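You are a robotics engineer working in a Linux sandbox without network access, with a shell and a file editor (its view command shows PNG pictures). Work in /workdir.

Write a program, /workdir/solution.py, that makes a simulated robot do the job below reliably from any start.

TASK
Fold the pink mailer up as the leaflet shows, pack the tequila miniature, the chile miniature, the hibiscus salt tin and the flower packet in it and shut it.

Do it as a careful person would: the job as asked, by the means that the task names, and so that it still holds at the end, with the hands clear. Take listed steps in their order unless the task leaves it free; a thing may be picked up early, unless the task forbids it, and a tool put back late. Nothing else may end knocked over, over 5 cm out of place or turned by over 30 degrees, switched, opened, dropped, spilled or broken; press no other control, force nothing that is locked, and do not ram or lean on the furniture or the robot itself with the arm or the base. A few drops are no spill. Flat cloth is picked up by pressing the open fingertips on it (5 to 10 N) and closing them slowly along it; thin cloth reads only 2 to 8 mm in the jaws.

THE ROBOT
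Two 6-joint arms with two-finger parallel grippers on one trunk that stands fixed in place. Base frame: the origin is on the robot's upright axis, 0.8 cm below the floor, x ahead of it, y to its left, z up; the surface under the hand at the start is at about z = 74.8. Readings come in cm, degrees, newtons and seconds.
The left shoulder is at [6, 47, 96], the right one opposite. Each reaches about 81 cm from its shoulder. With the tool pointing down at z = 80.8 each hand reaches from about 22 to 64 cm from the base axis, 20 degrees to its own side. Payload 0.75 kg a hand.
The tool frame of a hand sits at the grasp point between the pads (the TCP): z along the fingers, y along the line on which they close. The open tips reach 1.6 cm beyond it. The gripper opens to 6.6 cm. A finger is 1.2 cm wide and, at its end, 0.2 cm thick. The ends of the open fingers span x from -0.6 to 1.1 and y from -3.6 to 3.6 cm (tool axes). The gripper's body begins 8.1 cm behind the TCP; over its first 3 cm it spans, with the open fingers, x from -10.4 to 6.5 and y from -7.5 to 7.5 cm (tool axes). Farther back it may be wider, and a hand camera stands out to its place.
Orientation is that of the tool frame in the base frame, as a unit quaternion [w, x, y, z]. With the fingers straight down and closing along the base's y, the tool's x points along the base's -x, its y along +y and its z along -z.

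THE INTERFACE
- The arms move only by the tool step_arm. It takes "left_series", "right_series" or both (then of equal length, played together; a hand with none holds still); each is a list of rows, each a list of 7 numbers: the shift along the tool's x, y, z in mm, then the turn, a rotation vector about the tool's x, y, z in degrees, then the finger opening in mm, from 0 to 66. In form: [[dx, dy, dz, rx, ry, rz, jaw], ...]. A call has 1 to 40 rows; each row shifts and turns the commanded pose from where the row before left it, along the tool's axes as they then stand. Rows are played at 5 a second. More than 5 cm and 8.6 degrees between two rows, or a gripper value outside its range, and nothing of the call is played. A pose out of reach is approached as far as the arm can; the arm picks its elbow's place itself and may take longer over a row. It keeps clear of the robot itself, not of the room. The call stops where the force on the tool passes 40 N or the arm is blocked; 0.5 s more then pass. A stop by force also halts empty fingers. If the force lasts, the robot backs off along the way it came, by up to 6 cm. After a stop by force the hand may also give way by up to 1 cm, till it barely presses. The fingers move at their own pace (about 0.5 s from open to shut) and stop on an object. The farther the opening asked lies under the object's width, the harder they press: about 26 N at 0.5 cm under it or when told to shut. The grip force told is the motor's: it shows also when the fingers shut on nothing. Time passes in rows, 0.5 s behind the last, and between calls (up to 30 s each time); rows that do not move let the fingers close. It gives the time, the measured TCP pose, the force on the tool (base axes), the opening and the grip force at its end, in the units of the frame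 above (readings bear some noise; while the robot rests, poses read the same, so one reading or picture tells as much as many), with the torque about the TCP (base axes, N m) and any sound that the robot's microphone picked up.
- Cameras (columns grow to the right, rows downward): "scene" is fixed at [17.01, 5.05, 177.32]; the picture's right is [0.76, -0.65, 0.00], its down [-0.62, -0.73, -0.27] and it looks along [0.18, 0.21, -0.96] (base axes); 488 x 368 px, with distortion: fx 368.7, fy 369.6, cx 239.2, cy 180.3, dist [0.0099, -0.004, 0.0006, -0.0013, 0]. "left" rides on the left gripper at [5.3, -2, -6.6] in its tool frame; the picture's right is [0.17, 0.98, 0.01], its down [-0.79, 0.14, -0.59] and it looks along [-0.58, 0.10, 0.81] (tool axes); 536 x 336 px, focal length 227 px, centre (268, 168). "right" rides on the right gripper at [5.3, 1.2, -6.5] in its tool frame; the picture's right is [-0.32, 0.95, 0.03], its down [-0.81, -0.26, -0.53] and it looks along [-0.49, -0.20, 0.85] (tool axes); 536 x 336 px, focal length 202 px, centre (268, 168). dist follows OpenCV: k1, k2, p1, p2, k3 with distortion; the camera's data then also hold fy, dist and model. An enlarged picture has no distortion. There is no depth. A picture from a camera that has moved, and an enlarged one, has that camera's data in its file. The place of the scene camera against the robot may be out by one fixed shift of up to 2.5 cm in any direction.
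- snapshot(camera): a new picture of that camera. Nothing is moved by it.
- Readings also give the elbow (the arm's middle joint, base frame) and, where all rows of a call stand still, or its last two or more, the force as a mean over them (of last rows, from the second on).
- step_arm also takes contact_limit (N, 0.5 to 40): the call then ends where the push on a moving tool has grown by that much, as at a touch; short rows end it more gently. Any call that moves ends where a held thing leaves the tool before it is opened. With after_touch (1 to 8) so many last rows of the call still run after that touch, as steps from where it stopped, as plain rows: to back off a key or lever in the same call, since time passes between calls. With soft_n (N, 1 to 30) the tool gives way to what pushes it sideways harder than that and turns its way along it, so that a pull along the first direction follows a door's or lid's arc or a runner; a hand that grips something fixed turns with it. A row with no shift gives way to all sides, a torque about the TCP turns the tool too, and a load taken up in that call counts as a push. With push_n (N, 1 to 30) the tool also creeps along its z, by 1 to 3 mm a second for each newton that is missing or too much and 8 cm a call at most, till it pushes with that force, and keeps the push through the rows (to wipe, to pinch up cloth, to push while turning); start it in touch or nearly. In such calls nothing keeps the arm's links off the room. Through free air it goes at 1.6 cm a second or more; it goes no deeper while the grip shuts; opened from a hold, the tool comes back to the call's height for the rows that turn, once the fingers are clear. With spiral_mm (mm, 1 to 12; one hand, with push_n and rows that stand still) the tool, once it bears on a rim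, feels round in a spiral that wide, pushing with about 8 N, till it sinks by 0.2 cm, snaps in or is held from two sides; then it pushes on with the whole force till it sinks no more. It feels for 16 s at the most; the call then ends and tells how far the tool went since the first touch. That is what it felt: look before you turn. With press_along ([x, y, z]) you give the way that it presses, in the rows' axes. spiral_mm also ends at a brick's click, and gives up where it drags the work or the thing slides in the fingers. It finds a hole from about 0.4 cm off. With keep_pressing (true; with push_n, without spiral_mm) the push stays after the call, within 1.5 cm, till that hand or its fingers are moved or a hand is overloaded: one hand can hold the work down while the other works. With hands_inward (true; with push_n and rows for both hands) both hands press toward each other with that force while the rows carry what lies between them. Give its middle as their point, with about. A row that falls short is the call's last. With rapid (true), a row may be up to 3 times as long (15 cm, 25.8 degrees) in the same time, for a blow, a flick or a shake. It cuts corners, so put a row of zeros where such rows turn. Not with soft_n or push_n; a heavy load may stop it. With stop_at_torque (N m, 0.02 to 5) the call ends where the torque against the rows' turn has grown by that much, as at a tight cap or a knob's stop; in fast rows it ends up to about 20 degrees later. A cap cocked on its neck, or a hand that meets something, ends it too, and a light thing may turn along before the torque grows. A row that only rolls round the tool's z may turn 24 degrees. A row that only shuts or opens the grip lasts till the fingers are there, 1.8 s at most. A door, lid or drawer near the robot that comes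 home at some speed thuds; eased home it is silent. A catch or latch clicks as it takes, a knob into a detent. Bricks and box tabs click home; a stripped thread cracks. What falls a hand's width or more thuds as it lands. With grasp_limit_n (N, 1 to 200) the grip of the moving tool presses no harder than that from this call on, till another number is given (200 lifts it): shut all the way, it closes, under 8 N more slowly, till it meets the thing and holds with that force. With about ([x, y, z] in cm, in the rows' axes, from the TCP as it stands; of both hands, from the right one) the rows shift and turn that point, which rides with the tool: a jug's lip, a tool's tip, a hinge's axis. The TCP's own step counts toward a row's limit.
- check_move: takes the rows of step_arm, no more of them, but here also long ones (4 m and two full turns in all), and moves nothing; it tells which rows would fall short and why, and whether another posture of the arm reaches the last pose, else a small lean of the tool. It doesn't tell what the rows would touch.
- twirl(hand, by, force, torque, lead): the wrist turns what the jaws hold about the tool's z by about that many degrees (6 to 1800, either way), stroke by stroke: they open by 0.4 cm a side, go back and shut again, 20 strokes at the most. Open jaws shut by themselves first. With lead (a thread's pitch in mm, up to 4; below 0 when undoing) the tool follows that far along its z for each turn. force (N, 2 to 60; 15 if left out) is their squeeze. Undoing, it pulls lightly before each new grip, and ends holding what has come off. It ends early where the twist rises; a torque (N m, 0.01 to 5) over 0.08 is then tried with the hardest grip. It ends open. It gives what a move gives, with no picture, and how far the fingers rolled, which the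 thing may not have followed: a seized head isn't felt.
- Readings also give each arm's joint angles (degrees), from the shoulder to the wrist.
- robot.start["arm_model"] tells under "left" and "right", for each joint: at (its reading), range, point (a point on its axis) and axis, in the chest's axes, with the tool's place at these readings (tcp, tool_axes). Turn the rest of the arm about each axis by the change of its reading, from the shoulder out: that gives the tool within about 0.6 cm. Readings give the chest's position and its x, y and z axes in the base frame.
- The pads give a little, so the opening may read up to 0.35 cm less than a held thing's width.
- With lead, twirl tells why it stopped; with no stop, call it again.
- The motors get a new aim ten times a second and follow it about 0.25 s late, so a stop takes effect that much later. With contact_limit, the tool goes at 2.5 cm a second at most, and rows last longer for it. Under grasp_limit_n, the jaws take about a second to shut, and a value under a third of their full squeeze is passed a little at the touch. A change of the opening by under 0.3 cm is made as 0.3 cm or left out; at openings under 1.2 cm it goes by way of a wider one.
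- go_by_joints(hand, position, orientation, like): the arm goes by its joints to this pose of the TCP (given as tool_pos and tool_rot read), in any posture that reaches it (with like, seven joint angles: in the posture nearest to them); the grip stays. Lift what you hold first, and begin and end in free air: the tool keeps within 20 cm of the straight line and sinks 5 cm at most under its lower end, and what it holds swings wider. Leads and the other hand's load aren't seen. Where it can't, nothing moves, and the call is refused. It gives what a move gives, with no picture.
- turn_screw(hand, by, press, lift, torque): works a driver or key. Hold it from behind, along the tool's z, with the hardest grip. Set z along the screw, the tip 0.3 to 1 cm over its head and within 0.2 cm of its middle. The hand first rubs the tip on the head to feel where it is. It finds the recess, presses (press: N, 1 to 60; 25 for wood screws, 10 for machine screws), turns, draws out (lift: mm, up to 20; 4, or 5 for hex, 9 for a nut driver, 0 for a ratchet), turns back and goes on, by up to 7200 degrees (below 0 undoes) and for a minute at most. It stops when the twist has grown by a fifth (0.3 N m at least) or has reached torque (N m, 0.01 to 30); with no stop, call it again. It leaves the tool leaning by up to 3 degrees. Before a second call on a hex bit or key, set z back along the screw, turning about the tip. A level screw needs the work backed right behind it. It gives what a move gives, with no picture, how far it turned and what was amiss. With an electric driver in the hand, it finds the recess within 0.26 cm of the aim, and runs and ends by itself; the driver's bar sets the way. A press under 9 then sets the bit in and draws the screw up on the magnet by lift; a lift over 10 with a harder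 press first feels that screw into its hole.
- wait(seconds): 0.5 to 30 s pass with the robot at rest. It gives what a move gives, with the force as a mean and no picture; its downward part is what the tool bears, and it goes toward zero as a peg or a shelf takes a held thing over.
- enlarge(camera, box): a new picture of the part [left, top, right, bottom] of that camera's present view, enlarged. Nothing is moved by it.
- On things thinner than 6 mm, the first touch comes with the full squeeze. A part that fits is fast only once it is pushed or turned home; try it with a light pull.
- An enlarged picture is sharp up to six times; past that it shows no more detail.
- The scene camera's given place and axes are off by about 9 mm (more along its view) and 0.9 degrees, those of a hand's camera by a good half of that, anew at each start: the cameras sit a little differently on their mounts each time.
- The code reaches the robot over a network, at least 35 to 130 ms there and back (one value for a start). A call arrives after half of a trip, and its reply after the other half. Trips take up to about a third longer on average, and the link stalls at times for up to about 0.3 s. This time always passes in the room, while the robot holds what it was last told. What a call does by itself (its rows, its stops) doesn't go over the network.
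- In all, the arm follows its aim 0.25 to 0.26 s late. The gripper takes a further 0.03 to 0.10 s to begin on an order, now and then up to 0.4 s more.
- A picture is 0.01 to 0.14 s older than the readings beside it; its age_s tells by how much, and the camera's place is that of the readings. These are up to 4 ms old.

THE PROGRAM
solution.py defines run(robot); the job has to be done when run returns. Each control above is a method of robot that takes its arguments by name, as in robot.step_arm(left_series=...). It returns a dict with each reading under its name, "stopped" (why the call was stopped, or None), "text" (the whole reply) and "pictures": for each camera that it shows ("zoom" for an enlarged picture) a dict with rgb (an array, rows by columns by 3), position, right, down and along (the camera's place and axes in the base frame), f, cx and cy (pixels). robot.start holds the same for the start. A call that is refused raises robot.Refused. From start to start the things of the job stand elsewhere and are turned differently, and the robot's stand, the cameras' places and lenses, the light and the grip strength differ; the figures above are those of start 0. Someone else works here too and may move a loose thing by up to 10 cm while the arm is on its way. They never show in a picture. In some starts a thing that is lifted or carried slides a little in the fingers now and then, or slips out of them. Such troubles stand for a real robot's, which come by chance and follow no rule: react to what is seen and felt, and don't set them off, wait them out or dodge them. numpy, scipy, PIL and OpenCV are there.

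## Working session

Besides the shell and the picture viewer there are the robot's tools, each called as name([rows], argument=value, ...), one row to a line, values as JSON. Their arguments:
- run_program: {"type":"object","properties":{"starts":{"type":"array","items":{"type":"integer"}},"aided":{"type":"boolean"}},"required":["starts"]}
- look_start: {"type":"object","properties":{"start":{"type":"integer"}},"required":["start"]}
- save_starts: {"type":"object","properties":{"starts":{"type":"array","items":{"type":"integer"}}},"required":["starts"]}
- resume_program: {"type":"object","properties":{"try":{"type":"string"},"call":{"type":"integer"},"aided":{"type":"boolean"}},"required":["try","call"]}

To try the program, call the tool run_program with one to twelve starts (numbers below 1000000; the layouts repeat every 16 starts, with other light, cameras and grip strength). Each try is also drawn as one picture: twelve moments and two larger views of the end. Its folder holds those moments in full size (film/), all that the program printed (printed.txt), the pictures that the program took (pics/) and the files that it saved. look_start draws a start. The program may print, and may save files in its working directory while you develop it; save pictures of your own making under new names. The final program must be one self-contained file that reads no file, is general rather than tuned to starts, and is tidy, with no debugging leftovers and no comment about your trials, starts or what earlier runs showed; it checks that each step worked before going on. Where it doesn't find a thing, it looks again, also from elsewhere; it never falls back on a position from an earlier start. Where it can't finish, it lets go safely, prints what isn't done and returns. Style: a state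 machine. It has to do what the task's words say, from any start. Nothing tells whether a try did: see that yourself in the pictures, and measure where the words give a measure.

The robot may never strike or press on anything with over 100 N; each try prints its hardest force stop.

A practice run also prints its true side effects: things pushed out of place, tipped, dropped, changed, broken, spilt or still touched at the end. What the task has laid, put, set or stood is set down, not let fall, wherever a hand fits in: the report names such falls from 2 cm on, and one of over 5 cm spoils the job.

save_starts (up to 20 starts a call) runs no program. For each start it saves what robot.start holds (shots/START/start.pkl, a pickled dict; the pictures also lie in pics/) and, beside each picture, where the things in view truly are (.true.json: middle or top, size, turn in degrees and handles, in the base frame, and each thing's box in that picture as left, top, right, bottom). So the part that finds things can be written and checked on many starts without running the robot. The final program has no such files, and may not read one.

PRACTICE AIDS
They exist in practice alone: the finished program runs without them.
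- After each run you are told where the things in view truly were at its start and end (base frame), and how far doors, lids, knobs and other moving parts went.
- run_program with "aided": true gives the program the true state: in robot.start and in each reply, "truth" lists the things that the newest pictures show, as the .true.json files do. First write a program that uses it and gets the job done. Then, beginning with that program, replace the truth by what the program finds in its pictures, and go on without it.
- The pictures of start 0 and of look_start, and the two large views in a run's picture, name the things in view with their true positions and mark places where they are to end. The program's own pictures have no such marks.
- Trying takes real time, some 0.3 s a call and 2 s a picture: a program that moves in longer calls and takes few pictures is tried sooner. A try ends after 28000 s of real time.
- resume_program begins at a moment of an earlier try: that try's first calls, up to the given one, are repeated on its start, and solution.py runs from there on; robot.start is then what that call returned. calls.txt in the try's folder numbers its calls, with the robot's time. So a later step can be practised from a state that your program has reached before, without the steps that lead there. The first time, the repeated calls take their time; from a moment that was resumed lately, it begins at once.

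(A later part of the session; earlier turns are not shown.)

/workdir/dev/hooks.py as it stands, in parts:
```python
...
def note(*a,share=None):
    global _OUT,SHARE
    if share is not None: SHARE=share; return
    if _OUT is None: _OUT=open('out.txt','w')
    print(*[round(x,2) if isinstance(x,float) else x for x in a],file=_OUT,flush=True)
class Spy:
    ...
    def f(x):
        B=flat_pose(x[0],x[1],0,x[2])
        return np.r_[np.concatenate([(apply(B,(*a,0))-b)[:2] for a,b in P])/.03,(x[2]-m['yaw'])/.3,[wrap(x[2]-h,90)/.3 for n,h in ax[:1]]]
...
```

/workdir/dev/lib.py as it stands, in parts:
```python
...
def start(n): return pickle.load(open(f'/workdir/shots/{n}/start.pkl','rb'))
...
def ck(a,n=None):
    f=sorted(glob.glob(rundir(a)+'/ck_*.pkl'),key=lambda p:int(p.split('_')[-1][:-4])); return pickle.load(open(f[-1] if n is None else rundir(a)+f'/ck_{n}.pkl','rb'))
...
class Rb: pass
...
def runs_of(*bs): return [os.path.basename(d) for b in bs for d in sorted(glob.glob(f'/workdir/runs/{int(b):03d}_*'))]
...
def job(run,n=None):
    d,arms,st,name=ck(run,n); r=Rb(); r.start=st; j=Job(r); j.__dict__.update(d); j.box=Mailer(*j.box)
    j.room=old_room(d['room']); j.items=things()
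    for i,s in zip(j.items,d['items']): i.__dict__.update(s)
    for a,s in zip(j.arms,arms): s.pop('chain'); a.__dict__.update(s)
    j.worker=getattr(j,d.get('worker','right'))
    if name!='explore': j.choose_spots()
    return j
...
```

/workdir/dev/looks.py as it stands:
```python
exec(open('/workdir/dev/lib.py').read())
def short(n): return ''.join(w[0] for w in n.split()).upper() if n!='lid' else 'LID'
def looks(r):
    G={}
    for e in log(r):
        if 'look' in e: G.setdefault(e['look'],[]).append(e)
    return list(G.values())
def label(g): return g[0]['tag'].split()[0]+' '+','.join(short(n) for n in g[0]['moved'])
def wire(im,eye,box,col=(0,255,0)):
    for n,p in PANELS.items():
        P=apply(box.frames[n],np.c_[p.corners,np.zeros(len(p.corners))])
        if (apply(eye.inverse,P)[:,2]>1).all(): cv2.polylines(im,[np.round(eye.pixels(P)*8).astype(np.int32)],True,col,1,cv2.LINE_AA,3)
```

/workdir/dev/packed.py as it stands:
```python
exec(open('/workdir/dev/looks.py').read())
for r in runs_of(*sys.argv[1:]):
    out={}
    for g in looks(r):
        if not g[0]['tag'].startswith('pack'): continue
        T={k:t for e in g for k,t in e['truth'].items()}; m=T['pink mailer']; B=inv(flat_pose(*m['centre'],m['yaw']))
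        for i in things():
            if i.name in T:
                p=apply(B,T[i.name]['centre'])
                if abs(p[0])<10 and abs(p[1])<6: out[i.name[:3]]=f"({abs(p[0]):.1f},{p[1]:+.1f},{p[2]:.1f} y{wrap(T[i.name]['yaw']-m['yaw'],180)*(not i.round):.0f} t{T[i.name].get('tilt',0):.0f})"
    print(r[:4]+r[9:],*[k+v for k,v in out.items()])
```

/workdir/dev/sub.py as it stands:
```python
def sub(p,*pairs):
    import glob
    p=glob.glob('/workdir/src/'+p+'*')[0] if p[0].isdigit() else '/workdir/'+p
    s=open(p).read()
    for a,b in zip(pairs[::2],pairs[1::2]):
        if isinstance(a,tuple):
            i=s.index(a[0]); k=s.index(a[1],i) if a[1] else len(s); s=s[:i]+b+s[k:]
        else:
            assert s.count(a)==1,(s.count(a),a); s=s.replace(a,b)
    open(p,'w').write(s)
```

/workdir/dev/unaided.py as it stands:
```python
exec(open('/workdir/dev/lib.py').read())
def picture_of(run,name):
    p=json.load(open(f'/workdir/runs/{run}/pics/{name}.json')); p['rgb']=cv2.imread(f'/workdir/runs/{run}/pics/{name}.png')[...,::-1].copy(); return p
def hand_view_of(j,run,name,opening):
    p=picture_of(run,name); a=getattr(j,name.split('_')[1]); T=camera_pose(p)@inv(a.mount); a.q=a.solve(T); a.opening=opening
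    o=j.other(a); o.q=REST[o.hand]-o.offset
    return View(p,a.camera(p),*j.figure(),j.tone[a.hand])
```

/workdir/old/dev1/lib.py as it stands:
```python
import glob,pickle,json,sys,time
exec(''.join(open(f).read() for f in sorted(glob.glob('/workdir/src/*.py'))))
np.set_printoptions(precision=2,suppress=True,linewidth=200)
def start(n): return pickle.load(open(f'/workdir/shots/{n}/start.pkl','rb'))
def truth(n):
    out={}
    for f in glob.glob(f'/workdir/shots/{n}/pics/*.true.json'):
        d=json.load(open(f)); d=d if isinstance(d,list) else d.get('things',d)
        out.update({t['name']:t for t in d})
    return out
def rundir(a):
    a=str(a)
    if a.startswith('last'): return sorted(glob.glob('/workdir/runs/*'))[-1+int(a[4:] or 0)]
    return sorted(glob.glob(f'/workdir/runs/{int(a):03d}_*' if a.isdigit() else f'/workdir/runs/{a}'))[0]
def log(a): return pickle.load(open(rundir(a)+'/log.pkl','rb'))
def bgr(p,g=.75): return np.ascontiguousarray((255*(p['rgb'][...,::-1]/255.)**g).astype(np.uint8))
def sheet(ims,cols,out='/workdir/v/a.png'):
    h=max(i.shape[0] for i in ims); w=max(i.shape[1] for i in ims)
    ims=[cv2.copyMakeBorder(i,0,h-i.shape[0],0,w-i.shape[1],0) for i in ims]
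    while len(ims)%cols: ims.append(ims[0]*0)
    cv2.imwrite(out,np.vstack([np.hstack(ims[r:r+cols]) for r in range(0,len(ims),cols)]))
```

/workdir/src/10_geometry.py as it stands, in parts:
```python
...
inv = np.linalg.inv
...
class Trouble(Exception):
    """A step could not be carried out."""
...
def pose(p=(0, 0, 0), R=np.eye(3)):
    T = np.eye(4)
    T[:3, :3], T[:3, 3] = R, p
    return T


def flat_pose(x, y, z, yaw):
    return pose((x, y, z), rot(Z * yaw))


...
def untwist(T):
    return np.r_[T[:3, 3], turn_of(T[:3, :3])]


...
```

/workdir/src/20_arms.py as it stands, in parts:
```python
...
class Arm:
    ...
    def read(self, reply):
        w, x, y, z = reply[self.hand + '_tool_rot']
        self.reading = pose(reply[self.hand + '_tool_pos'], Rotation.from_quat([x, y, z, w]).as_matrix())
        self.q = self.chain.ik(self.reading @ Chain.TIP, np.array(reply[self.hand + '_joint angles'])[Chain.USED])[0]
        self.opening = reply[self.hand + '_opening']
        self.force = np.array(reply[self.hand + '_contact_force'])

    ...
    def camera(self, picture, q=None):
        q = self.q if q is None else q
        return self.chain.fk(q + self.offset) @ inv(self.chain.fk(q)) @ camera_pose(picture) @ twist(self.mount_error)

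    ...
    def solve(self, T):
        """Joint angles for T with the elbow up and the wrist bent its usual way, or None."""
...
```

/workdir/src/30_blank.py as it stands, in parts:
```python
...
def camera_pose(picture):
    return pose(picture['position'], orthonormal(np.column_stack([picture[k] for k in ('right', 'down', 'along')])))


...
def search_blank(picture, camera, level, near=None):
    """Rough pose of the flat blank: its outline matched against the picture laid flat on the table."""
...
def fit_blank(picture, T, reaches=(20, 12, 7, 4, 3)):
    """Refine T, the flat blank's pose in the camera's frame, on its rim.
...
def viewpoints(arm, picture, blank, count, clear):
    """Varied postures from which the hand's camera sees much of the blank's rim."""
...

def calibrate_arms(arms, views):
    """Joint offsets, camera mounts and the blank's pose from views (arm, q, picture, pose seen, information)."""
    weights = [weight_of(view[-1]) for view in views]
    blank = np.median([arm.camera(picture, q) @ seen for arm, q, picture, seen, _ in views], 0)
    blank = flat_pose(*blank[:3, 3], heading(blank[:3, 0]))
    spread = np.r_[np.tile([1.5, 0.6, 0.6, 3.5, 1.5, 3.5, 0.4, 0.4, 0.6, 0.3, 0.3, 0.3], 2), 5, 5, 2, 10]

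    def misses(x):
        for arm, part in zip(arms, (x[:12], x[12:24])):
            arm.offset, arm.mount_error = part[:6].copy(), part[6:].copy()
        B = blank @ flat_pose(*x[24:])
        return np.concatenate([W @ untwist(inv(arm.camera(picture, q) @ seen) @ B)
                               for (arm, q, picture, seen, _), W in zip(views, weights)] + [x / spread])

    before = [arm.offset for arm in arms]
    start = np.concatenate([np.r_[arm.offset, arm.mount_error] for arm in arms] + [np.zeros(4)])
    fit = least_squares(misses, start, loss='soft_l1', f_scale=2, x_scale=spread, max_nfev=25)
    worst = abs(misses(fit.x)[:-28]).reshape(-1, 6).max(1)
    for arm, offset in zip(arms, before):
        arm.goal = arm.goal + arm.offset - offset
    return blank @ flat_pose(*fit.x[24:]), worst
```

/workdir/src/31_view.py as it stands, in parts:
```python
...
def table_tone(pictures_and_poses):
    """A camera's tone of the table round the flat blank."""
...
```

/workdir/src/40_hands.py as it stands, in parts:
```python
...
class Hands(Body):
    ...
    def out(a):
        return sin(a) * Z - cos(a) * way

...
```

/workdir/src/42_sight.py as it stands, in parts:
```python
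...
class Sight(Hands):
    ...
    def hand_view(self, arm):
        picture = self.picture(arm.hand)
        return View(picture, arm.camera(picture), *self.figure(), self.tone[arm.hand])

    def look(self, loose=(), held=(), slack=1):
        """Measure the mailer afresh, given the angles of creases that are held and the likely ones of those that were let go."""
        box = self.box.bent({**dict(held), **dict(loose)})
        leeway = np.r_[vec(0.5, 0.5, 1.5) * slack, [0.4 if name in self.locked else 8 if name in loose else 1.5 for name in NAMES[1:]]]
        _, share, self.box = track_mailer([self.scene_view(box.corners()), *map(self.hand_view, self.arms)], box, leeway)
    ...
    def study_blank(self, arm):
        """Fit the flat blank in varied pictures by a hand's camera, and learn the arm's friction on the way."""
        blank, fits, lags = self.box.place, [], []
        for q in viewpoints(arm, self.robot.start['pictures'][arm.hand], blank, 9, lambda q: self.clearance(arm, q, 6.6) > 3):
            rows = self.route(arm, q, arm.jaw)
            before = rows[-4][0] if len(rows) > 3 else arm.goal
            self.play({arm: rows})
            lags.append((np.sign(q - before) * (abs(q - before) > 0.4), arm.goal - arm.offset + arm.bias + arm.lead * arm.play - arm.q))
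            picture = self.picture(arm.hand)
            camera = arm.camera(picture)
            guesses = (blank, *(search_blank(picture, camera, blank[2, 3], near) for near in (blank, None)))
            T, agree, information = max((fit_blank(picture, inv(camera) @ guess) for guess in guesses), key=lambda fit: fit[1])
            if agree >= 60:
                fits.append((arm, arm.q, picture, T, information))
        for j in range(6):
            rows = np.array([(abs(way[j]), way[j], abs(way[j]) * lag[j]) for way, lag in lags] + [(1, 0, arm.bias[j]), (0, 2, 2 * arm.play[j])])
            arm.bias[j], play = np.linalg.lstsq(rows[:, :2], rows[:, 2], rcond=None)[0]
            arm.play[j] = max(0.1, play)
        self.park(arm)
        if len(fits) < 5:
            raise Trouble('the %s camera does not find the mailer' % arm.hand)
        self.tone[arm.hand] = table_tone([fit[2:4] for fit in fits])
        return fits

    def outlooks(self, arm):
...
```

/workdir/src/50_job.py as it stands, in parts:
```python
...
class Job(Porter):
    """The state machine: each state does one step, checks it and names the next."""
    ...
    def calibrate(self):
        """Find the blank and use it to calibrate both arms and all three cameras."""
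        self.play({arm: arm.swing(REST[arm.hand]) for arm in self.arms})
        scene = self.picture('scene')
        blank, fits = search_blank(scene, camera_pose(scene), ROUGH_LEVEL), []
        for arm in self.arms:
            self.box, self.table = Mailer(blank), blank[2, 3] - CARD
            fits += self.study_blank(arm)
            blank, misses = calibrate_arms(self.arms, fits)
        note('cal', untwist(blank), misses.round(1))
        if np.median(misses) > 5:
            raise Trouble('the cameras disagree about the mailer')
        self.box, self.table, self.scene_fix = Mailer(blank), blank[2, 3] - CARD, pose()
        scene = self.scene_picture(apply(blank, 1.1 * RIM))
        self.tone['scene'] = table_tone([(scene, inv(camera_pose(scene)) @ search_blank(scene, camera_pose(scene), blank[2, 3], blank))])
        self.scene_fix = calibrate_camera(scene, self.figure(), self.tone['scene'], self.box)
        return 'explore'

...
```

View /workdir/v/a.png

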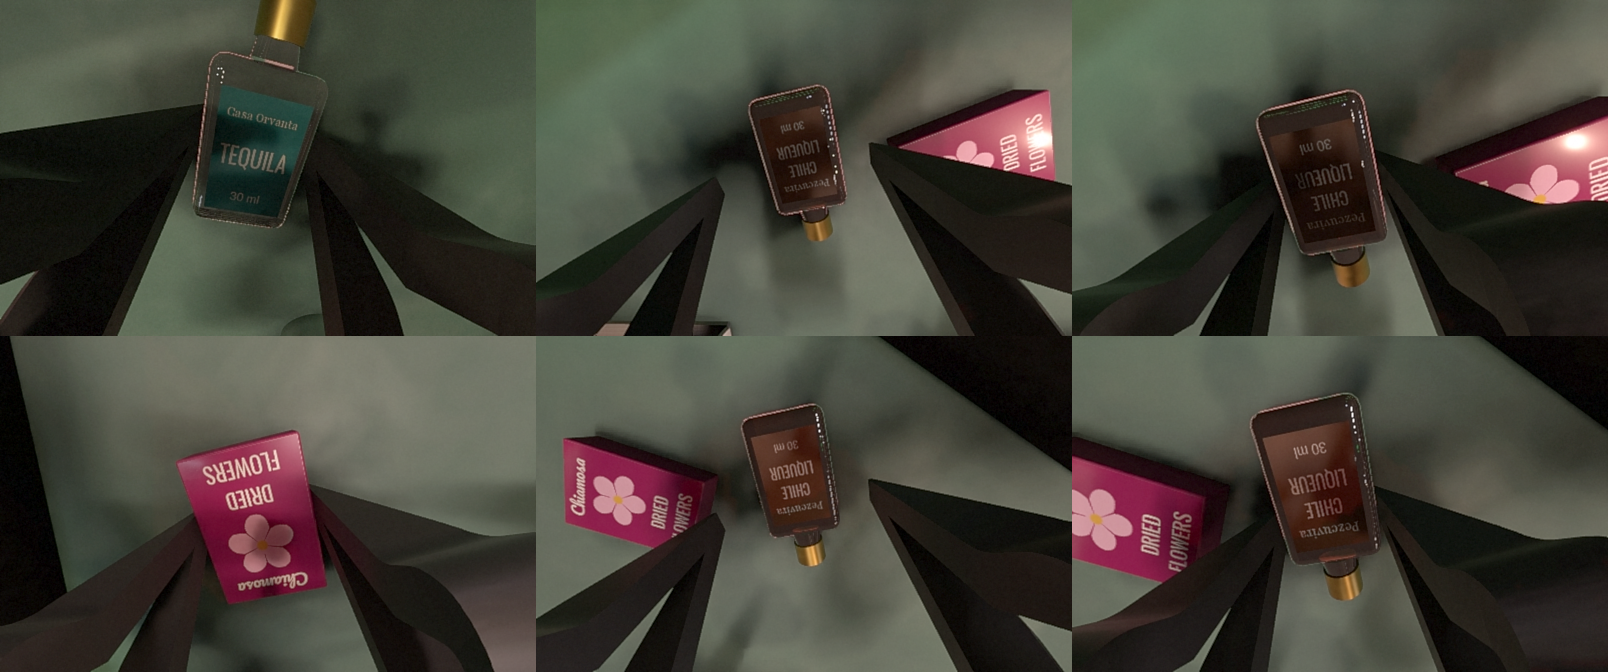

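```bash
cd /workdir && python3 dev/packed.py 093; cat > /tmp/t.py <<'EOF'
exec(open('/workdir/dev/unaided.py').read())
for run in ('092_start233','093_start233'):
    j0=job('093_start233',int(sorted((int(f.split('_')[-1][:-4]) for f in glob.glob('runs/093_start233/ck_*')))[0]))
    j=Job(j0.robot); blank=j0.box.place; fits=[]
    names=[f[:-4] for f in sorted(os.listdir(f'runs/{run}/pics')) if f.endswith('png') and ('left' in f or 'right' in f) and not f.startswith('000')][:18]
    for n in names:
        p=picture_of(run,n); a=getattr(j,n[4:]); a0=getattr(j0,n[4:]); q=a.solve(camera_pose(p)@inv(a.mount))
        T,agree,info=fit_blank(p,inv(a0.camera(p,q))@blank); fits.append((a,q,p,T,info)); print(agree,end=' ')
    B,m=calibrate_arms(j.arms,fits); print(run,m.round(1))
    for a,a0 in zip(j.arms,j0.arms): print(a.offset,a.mount_error,'|',a0.offset,a0.mount_error)
    print(untwist(B),untwist(blank))
EOF
python3 /tmp/t.py; head -3 runs/093_start233/out.txt
```

```text
093_227 teq(2.9,+0.3,1.0 y2 t0) chi(3.3,+0.1,1.0 y0 t0) hib(3.3,+0.3,2.8 y0 t0) flo(3.1,+0.5,2.7 y-1 t0)
093_229 teq(3.0,+0.4,1.1 y-3 t0) chi(2.9,+0.6,1.1 y-1 t0) hib(3.2,+0.3,2.9 y0 t0) flo(3.0,+0.4,3.0 y1 t0)
093_230 teq(2.9,+0.2,1.1 y-2 t0) chi(3.1,+0.3,1.1 y0 t0) hib(3.3,+0.5,2.9 y0 t0) flo(3.1,+0.3,3.0 y0 t0)
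093_233 teq(3.2,+0.3,1.1 y-1 t0) chi(3.3,+0.0,1.1 y-2 t0) hib(3.2,+0.1,2.9 y0 t0) flo(3.3,+0.4,3.0 y1 t0)
154 61 74 110 84 151 108 116 117 76 42 143 148 120 118 102 117 139 092_start233 [0.9 1.1 0.5 0.5 1.1 1.  1.8 0.5 0.9 0.9 1.6 0.8 0.7 1.3 1.  1.  1.5 0.7]
[-0.45 -0.25  0.26  2.48 -2.43  3.55] [-0.26 -0.09  0.62  0.06  0.06  0.03] | [-0.27 -0.4   0.29  2.49 -2.38  3.56] [-0.26 -0.1   0.6   0.02  0.06  0.03]
[ 1.12  0.42 -0.14 -4.67 -0.95  3.23] [ 0.1  -0.09 -0.11  0.45  0.26  0.18] | [ 1.1   0.47 -0.22 -4.61 -0.9   3.23] [ 0.02 -0.01 -0.3   0.38  0.23  0.18]
[ 32.41  16.33  74.45   0.     0.   -38.96] [ 32.32  16.23  74.57   0.     0.   -39.1 ]
153 62 73 111 87 150 107 117 118 77 42 144 143 114 114 102 114 140 093_start233 [0.8 1.6 0.6 0.4 1.1 0.9 1.8 0.6 1.  1.5 2.2 1.4 0.8 2.5 1.1 0.9 1.8 0.6]
[-0.49 -0.29  0.28  2.48 -2.42  3.54] [-0.26 -0.1   0.63  0.06  0.07  0.04] | [-0.27 -0.4   0.29  2.49 -2.38  3.56] [-0.26 -0.1   0.6   0.02  0.06  0.03]
[ 1.1   0.45 -0.18 -4.67 -0.97  3.18] [ 0.12 -0.1  -0.12  0.43  0.24  0.17] | [ 1.1   0.47 -0.22 -4.61 -0.9   3.23] [ 0.02 -0.01 -0.3   0.38  0.23  0.18]
[ 32.44  16.35  74.47   0.     0.   -38.95] [ 32.32  16.23  74.57   0.     0.   -39.1 ]
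cal [ 32.32  16.23  74.57   0.     0.   -39.1 ] [  1.    1.3   0.8   0.7   1.    0.9   2.    0.6   1.1 506.  481.9   1.9   2.5   2.5   1.4   1.4   0.9   0.5]
=== explore at call 41, 83s, cpu 8
room 1.0 17.5 -28.98 63.64 [60.7 -4.5  0. ] [199.  39. 105.]
```

```bash
cd /workdir && for d in runs/084_* runs/091_* runs/093_*; do echo -n "${d#runs/} "; grep '^cal' $d/out.txt | sed -E 's/^cal \[[^]]*\]//; s/ +/ /g'; done
```

```text
084_start200  [1.6 3. 1.8 1.2 2.1 2.5 3.1 2. 0.7 0.4 0.8 0.8 0.8 0.4 0.6 1.7 1.1 0.8]
084_start201  [0.4 1.9 0.5 0.7 2.1 1.6 0.6 1. 0.6 1. 0.6 0.8 0.8 0.8 1.3]
084_start202  [ 1.9 2.9 2. 2.1 327.8 4.1 1.5 2.6 1. 1.8 0.7 0.9 1.7 1.7 1.9 1.9 1.9]
084_start203  [0.8 3.2 1.6 1. 1. 1. 1.4 1. 1.4 1.1 1. 1. 0.6 1.1 1.3 0.8 1.5 1.8]
084_start204  [0.5 1. 1.4 2.1 1.3 0.9 2.3 0.9 1.7 2.9 0.7 2.1 3.8 1.6 1.6 2.6 1.4 1.4]
084_start205  [1.6 1.7 1.9 1.4 2.5 1.4 2. 1.8 2. 0.6 2.1 1.7 2.1 1.8 0.9 1. 1.2 1.1]
084_start206  [1.6 1. 1.6 0.9 0.9 1. 2. 1.9 0.7 2.8 1.1 2.8 2.5 2.9 1.6 1.4 1.8 1.9]
084_start207  [1. 1.3 1.5 2.1 1.9 0.7 1.2 1.8 1.9 2.7 1.2 0.7 1. 2. 1.3 0.8 1.2 0.8]
084_start208  [0.7 1.1 1.1 0.4 0.5 2.7 1.9 1.4 1. 2.3 1.8 1.4 1.6 2.2 1.1 0.7 1. 2.4]
084_start209  [3.1 2.4 2.5 2.5 2. 5. 1.6 2. 2.1 1.9 1.9 3.6 1.8 1.3 1.9 3.2 1. ]
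084_start210  [ 1.4 2.4 1.6 1.4 1.3 3.9 2.6 2.1 1.3 4.5 1.9 3.9 3.5 2.5 2.9 2.4 3.5 292.5]
084_start211  [0.9 1.9 0.9 1.9 1.4 1.8 1.7 1.6 0.8 0.9 1.8 1.1 2. 1.8 2. 1.5 2.1 1.7]
091_start212  [ 1.7 1.6 2. 2.6 12.2 2.6 1.1 161. 1.9 1.7 1.1 1.3 1. 0.4 0.9 0.9 0.6]
091_start213  [1. 1.2 1.8 0.6 2.1 1.9 2. 2. 1.7 1.7 1.3 0.8 1.7 1.5 2. 1.6 2. 0.9]
091_start214  [ 1. 3.7 2. 4.8 3.1 1.7 218.9 3.8 0.8 1.4 0.8 0.9 1.9 2. 0.8 1.3 1.5]
091_start215  [ 1. 1.2 0.7 2.1 1.6 1.6 0.6 0.9 3.2 2.8 1.8 1.9 1.9 2.1 2.9 318.5]
091_start216  [1.3 2.2 1.6 1.8 2.3 2.4 3.2 1.9 0.7 0.6 0.8 0.9 1.2 0.8 0.9 1.1 1.1 1.3]
091_start217  [ 1.4 0.5 0.5 2.1 1.9 2. 0.6 1.4 531.6 1.4 2.3 1.5 1.1 0.8 1.5 1.4]
091_start218  [1.5 2.2 1.6 3.2 1.1 1.7 3.3 0.9 1.2 0.8 0.6 1. 1.6 0.8 0.9 2.2 1.4 2.1]
091_start219  [1.5 1.2 0.8 1.4 1.2 1.9 1. 1.3 0.8 1. 0.8 1.7 1.3 2. 1.6 1.2 2.1]
091_start220  [1.2 2.9 2.5 1.3 0.4 1.7 1.7 1.4 0.7 1.5 1.5 1.9 2.4 2.7 1.9 0.9 2.1 1.3]
091_start221  [3.1 2.2 1.6 3.4 2.7 2.5 2.6 3.7 1.8 0.9 2.2 1.5 1.7 1.3 1.2 1. 1.4 1.1]
091_start222  [0.9 0.5 0.9 0.6 1.3 0.9 2. 0.7 1.4 2.4 1. 2.2 1.6 2. 1.4 1.4 1.2 1.5]
091_start223  [ 0.7 1.3 1.6 1.3 1. 0.7 1.1 2.4 1.6 3.2 1.5 0.5 0.8 1.4 98.1 1.7 1.3 2. ]
093_start227  [0.9 1.2 2.4 2.1 1.5 1.5 1.5 1.9 0.8 1.2 2.6 2.5 2. 1. 2.3 1. 1.5 2. ]
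093_start229  [1.7 0.8 1.4 2.2 1.5 1. 3.1 1.2 0.9 1.1 0.7 1.2 1. 2.1 1.3 2. 1.3 1.4]
093_start230  [1.8 1.3 1.7 2.9 2.1 2.4 1.4 1.7 1.1 0.8 1. 0.7 1.3 0.7 0.8 1.2 0.9 1.1]
093_start233  [ 1. 1.3 0.8 0.7 1. 0.9 2. 0.6 1.1 506. 481.9 1.9 2.5 2.5 1.4 1.4 0.9 0.5]
```

```bash
cd /workdir && cat > dev/calx.py <<'EOF'
exec(open('/workdir/dev/unaided.py').read())
def start_of(run):
    same=[r for r in glob.glob('/workdir/runs/*_'+run.split('_')[1]) if glob.glob(r+'/ck_*')]
    return ck(os.path.basename(same[0]))[2] if same else start(int(run.split('start')[1]))
def shots_of(j,run):
    names=[f[:-4] for f in sorted(os.listdir(f'/workdir/runs/{run}/pics')) if f.endswith('png') and not f.startswith('000')][:19]; out=[]
    for n in names[1:]:
        p=picture_of(run,n); a=getattr(j,n[4:]); out.append((a,a.solve(camera_pose(p)@inv(a.mount)),p))
    return picture_of(run,names[0]),[s for s in out if s[1] is not None]
def fresh(run):
    r=Rb(); r.start=start_of(run); return Job(r)
EOF
cat > /tmp/t.py <<'EOF'
exec(open('/workdir/dev/calx.py').read())
for run in ('092_start233','093_start233'):
    j=fresh(run); scene,shots=shots_of(j,run); blank=search_blank(scene,camera_pose(scene),74.6); fits=[]
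    for arm in j.arms:
        for a,q,picture in shots:
            if a is arm:
                camera=arm.camera(picture,q); guesses = (blank, *(search_blank(picture, camera, blank[2, 3], near) for near in (blank, None)))
                T, agree, information = max((fit_blank(picture, inv(camera) @ guess) for guess in guesses), key=lambda fit: fit[1]); print(agree,end=' ')
                if agree>=60: fits.append((arm,q,picture,T,information))
        blank,m=calibrate_arms(j.arms,fits)
    print(run,m.round(1)); print(j.right.offset,j.right.mount_error,untwist(blank))
EOF
python3 /tmp/t.py
```

```text
154 61 73 110 84 151 108 116 118 84 76 143 144 121 118 101 144 141 092_start233 [  1.    1.    0.9   0.7   0.8   0.9   2.1   0.6   1.  454.4 513.1   1.2   2.1   1.6   1.2   1.6 232.2   0.9]
[ 1.12  0.37 -0.04 -4.79 -1.02  3.14] [ 0.05 -0.18 -0.16  0.36  0.3   0.21] [ 32.41  16.28  74.47   0.     0.   -38.91]
153 62 75 111 87 151 107 117 119 93 107 144 143 118 115 102 114 140 093_start233 [  1.3   1.3   1.2   0.8   0.7   0.8   2.3   0.6   1.1 528.8 521.9   8.    5.7   2.2   2.    2.3   0.8   1.8]
[ 1.08  0.55 -0.19 -4.6  -0.84  3.4 ] [-0.26 -0.06 -0.5   0.19  0.41  0.28] [ 32.13  16.02  74.53   0.     0.   -39.4 ]
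```

save_starts(starts=[224,225,226,228,231,232,234,235])

```text
shots/224: start.pkl, pics/000_scene.true.json, pics/000_right.true.json, pics/000_left.true.json
shots/225: start.pkl, pics/000_scene.true.json, pics/000_right.true.json, pics/000_left.true.json
shots/226: start.pkl, pics/000_scene.true.json, pics/000_right.true.json, pics/000_left.true.json
shots/228: start.pkl, pics/000_scene.true.json, pics/000_right.true.json, pics/000_left.true.json
shots/231: start.pkl, pics/000_scene.true.json, pics/000_right.true.json, pics/000_left.true.json
shots/232: start.pkl, pics/000_scene.true.json, pics/000_right.true.json, pics/000_left.true.json
shots/234: start.pkl, pics/000_scene.true.json, pics/000_right.true.json, pics/000_left.true.json
shots/235: start.pkl, pics/000_scene.true.json, pics/000_right.true.json, pics/000_left.true.json
```

```bash
cd /workdir && cat > /tmp/e.py <<'EOF'
exec(open('/workdir/dev/sub.py').read())
sub('30','''def calibrate_arms(arms, views):
    """Joint offsets, camera mounts and the blank's pose from views (arm, q, picture, pose seen, information)."""
''','''def sightings(shots, blank, search):
    """Those of the shots (arm, q, picture) that show the blank about where it lies, each with the pose seen and its information."""
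    for arm, q, picture in shots:
        camera = arm.camera(picture, q)
        guesses = [blank] + [search_blank(picture, camera, blank[2, 3], near) for near in (blank, None) if search]
        fits = [fit_blank(picture, inv(camera) @ guess) for guess in guesses]
        fits = [fit for fit in fits if fit[1] >= 60 and abs(untwist(inv(blank) @ camera @ fit[0])).max() < (20 if search else 2)]
        if fits:
            seen, _, information = max(fits, key=lambda fit: fit[1])
            yield arm, q, picture, seen, information


def fit_arms(arms, views):
    """Joint offsets, camera mounts and the blank's pose from sightings, and how badly each of these fits."""
''',"""    return blank @ flat_pose(*fit.x[24:]), worst
""","""    return blank @ flat_pose(*fit.x[24:]), worst


def calibrate_arms(arms, shots, blank):
    \"\"\"Fit the arms to the shots, at first roughly, leaving out those that disagree with the others. Gives the blank's pose.\"\"\"
    for search in (True, False):
        views = list(sightings(shots, blank, search))
        while min(sum(view[0] is shot[0] for view in views) for shot in shots) > 4:
            blank, misses = fit_arms(arms, views)
            if misses.max() < 7:
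                break
            del views[misses.argmax()]
        else:
            raise Trouble("the hands' cameras do not agree about the mailer")
        note('cal', untwist(blank), misses.round(1))
    return blank
""")
sub('42','''        """Fit the flat blank in varied pictures by a hand's camera, and learn the arm's friction on the way."""
        blank, fits, lags = self.box.place, [], []
        for q in viewpoints(arm, self.robot.start['pictures'][arm.hand], blank, 9,''','''        """Take varied pictures of the flat blank by a hand's camera, and learn the arm's friction on the way."""
        shots, lags = [], []
        for q in viewpoints(arm, self.robot.start['pictures'][arm.hand], self.box.place, 9,''',
'''            picture = self.picture(arm.hand)
            camera = arm.camera(picture)
            guesses = (blank, *(search_blank(picture, camera, blank[2, 3], near) for near in (blank, None)))
            T, agree, information = max((fit_blank(picture, inv(camera) @ guess) for guess in guesses), key=lambda fit: fit[1])
            if agree >= 60:
                fits.append((arm, arm.q, picture, T, information))
''','''            shots.append((arm, arm.q, self.picture(arm.hand)))
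''','''        if len(fits) < 5:
            raise Trouble('the %s camera does not find the mailer' % arm.hand)
        self.tone[arm.hand] = table_tone([fit[2:4] for fit in fits])
        return fits
''','''        return shots
''')
sub('50','''        blank, fits = search_blank(''','''        blank, shots = search_blank(''','''            fits += self.study_blank(arm)
            blank, misses = calibrate_arms(self.arms, fits)
        note('cal', untwist(blank), misses.round(1))
        if np.median(misses) > 5:
            raise Trouble('the cameras disagree about the mailer')
''','''            own = self.study_blank(arm)
            shots += own
            blank = calibrate_arms(self.arms, shots, blank)
            self.tone[arm.hand] = table_tone([view[2:4] for view in sightings(own, blank, False)])
''')
EOF
python3 /tmp/e.py; cat > dev/calt.py <<'EOF'
exec(open('/workdir/dev/calx.py').read())
from multiprocessing import Pool
cv2.setNumThreads(1)
def one(run):
    global note
    N=[]; note=lambda *a: N.append(a)
    j=fresh(run); scene,shots=shots_of(j,run); blank=search_blank(scene,camera_pose(scene),74.6); S=[]; t=time.process_time()
    for arm in j.arms:
        S+=[s for s in shots if s[0] is arm]; blank=calibrate_arms(j.arms,S,blank)
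    out=f'{run} n={[len(n[2]) for n in N]} max {N[-1][2].max()} z {blank[2,3]:.2f} {time.process_time()-t:.0f}s L{j.left.mount_error[:3]} R{j.right.mount_error[:3]}'
    if glob.glob(f'/workdir/runs/{run}/ck_*'):
        j0=job(run); out+=f' d {abs(j0.left.mount_error-j.left.mount_error)[:3].max():.2f} {abs(j0.right.mount_error-j.right.mount_error)[:3].max():.2f}'
    return out
with Pool(os.cpu_count()) as P: print('\n'.join(P.map(one,runs_of(*sys.argv[1:]))))
EOF
nproc; OMP_NUM_THREADS=1 OPENBLAS_NUM_THREADS=1 python3 dev/calt.py 84 91 92 93
```

```text
2
084_start200 n=[9, 9, 18, 18] max 3.2 z 74.58 7s L[-0.3  -0.01 -0.26] R[ 0.3  -0.46 -0.13] d 0.00 0.00
084_start201 n=[8, 8, 15, 15] max 2.0 z 74.47 6s L[ 0.52 -0.45  0.7 ] R[ 0.23 -0.31  0.01] d 0.01 0.01
084_start202 n=[8, 8, 17, 17] max 3.1 z 74.75 7s L[-0.07  0.94 -0.02] R[0.46 0.13 0.59] d 0.24 0.04
084_start203 n=[9, 9, 18, 18] max 3.2 z 74.76 7s L[ 0.33 -0.36  0.88] R[-0.18 -0.37 -0.26] d 0.01 0.00
084_start204 n=[8, 8, 17, 17] max 3.7 z 74.08 7s L[-0.03  0.04 -0.48] R[-0.46  0.29 -0.85] d 0.02 0.00
084_start205 n=[9, 9, 18, 18] max 2.5 z 73.45 6s L[ 0.22  0.22 -1.53] R[-0.29 -0.36 -0.09] d 0.00 0.00
084_start206 n=[9, 9, 18, 18] max 2.9 z 74.24 7s L[-0.37 -0.12  0.46] R[-0.52 -0.04  0.43] d 0.00 0.01
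084_start207 n=[9, 9, 18, 18] max 2.7 z 73.96 7s L[ 0.02 -0.63  1.51] R[-0.23  0.29  1.14] d 0.00 0.01
084_start208 n=[9, 9, 18, 18] max 2.7 z 74.88 7s L[-0.66  0.16 -1.07] R[-0.21 -0.53  0.75] d 0.00 0.00
084_start209 n=[9, 9, 17, 18] max 5.1 z 75.24 7s L[0.19 0.49 0.71] R[ 0.42 -0.01 -0.32] d 0.00 0.03
084_start210 n=[9, 9, 18, 18] max 4.8 z 75.06 7s L[-0.06 -0.18  0.5 ] R[ 0.38 -0.03  0.83] d 0.03 0.25
084_start211 n=[9, 9, 18, 18] max 2.1 z 73.79 7s L[-0.11 -0.23  0.11] R[ 0.19 -0.06  0.22] d 0.00 0.00
091_start212 n=[8, 8, 16, 16] max 2.3 z 74.60 9s L[-0.18  0.37 -0.37] R[ 0.28 -0.29  0.71] d 0.14 0.03
091_start213 n=[9, 9, 18, 18] max 2.1 z 74.53 7s L[ 0.02 -0.42 -0.76] R[-0.02  0.54  0.02] d 0.00 0.00
091_start214 n=[7, 8, 17, 17] max 2.6 z 74.84 7s L[-0.4   0.18  0.39] R[-0.15 -0.07  0.6 ] d 0.17 0.01
091_start215 n=[8, 8, 15, 15] max 4.3 z 74.23 6s L[-0.22 -1.26  0.73] R[ 0.13 -0.06  0.15] d 0.00 0.07
091_start216 n=[9, 9, 17, 17] max 3.2 z 74.55 7s L[-0.33 -0.2  -1.03] R[-0.38  0.06  0.12] d 0.00 0.02
091_start217 n=[8, 8, 15, 16] max 1.9 z 74.47 7s L[ 0.06 -0.42 -0.3 ] R[-0.06 -0.07  0.65] d 0.01 0.20
091_start218 n=[9, 9, 18, 18] max 3.3 z 74.72 7s L[-0.08  0.02 -1.56] R[-0.02  0.13 -0.51] d 0.00 0.00
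091_start219 n=[8, 9, 18, 18] max 2.2 z 74.75 7s L[-0.18 -0.08 -0.61] R[-0.03 -0.28  0.4 ] d 0.00 0.00
091_start220 n=[9, 9, 18, 18] max 2.8 z 74.06 7s L[ 0.22 -0.57 -1.14] R[ 0.29  0.03 -0.34] d 0.00 0.00
091_start221 n=[9, 9, 18, 18] max 3.7 z 73.34 7s L[-0.44 -0.19 -0.21] R[-0.18 -0.57 -0.85] d 0.00 0.00
091_start222 n=[9, 9, 18, 18] max 3.1 z 74.26 7s L[ 0.03 -0.38 -0.17] R[0.11 0.03 0.47] d 0.02 0.07
091_start223 n=[9, 9, 18, 18] max 3.1 z 73.99 7s L[-0.92  0.2   0.38] R[-0.08  0.03 -0.56] d 0.01 0.02
092_start224 n=[9, 9, 18, 18] max 2.4 z 74.88 7s L[-0.61  0.77 -0.  ] R[-0.16  0.18 -0.11]
092_start225 n=[9, 9, 18, 18] max 3.4 z 75.36 7s L[-0.62  0.41 -0.29] R[ 0.24 -0.71 -0.08]
092_start226 n=[9, 9, 18, 18] max 5.2 z 75.10 7s L[-0.11 -0.02  0.17] R[ 0.13 -0.22  1.87]
092_start227 n=[9, 9, 18, 18] max 2.6 z 73.81 7s L[-0.36 -0.15  0.13] R[ 0.38 -0.02 -0.14]
092_start228 n=[8, 8, 16, 16] max 2.2 z 74.61 9s L[-0.1  -0.41 -0.59] R[-0.24 -0.12 -0.26]
092_start229 n=[9, 9, 18, 18] max 3.0 z 74.41 7s L[0.31 0.62 0.58] R[ 0.63 -0.08 -0.77]
092_start230 n=[9, 9, 18, 18] max 2.7 z 74.89 7s L[0.2  0.25 0.71] R[ 0.5  -0.27 -1.75]
092_start231 n=[7, 7, 13, 13] max 2.2 z 74.12 7s L[-0.31 -0.14  0.71] R[-0.12  0.15  0.55]
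092_start232 n=[9, 9, 18, 18] max 4.6 z 74.65 7s L[0.23 0.29 0.58] R[ 0.59  0.19 -0.32]
092_start233 n=[9, 9, 16, 17] max 1.8 z 74.48 6s L[-0.26 -0.09  0.62] R[ 0.08 -0.09 -0.16]
092_start234 n=[8, 9, 18, 18] max 3.6 z 74.80 8s L[ 0.15 -0.5   0.79] R[-0.11 -0.18  0.16]
092_start235 n=[9, 9, 18, 18] max 2.2 z 74.77 7s L[-0.51 -0.15 -0.93] R[-0.3   0.28 -0.1 ]
093_start227 n=[9, 9, 18, 18] max 2.6 z 73.83 7s L[-0.36 -0.14  0.13] R[ 0.39 -0.01 -0.15] d 0.00 0.00
093_start229 n=[9, 9, 18, 18] max 3.0 z 74.42 8s L[0.29 0.63 0.58] R[ 0.62 -0.08 -0.76] d 0.00 0.00
093_start230 n=[9, 9, 18, 18] max 2.9 z 74.90 7s L[0.2  0.25 0.71] R[ 0.5  -0.26 -1.77] d 0.00 0.00
093_start233 n=[9, 9, 16, 17] max 2.4 z 74.50 7s L[-0.26 -0.1   0.62] R[ 0.09 -0.07 -0.18] d 0.02 0.12
```

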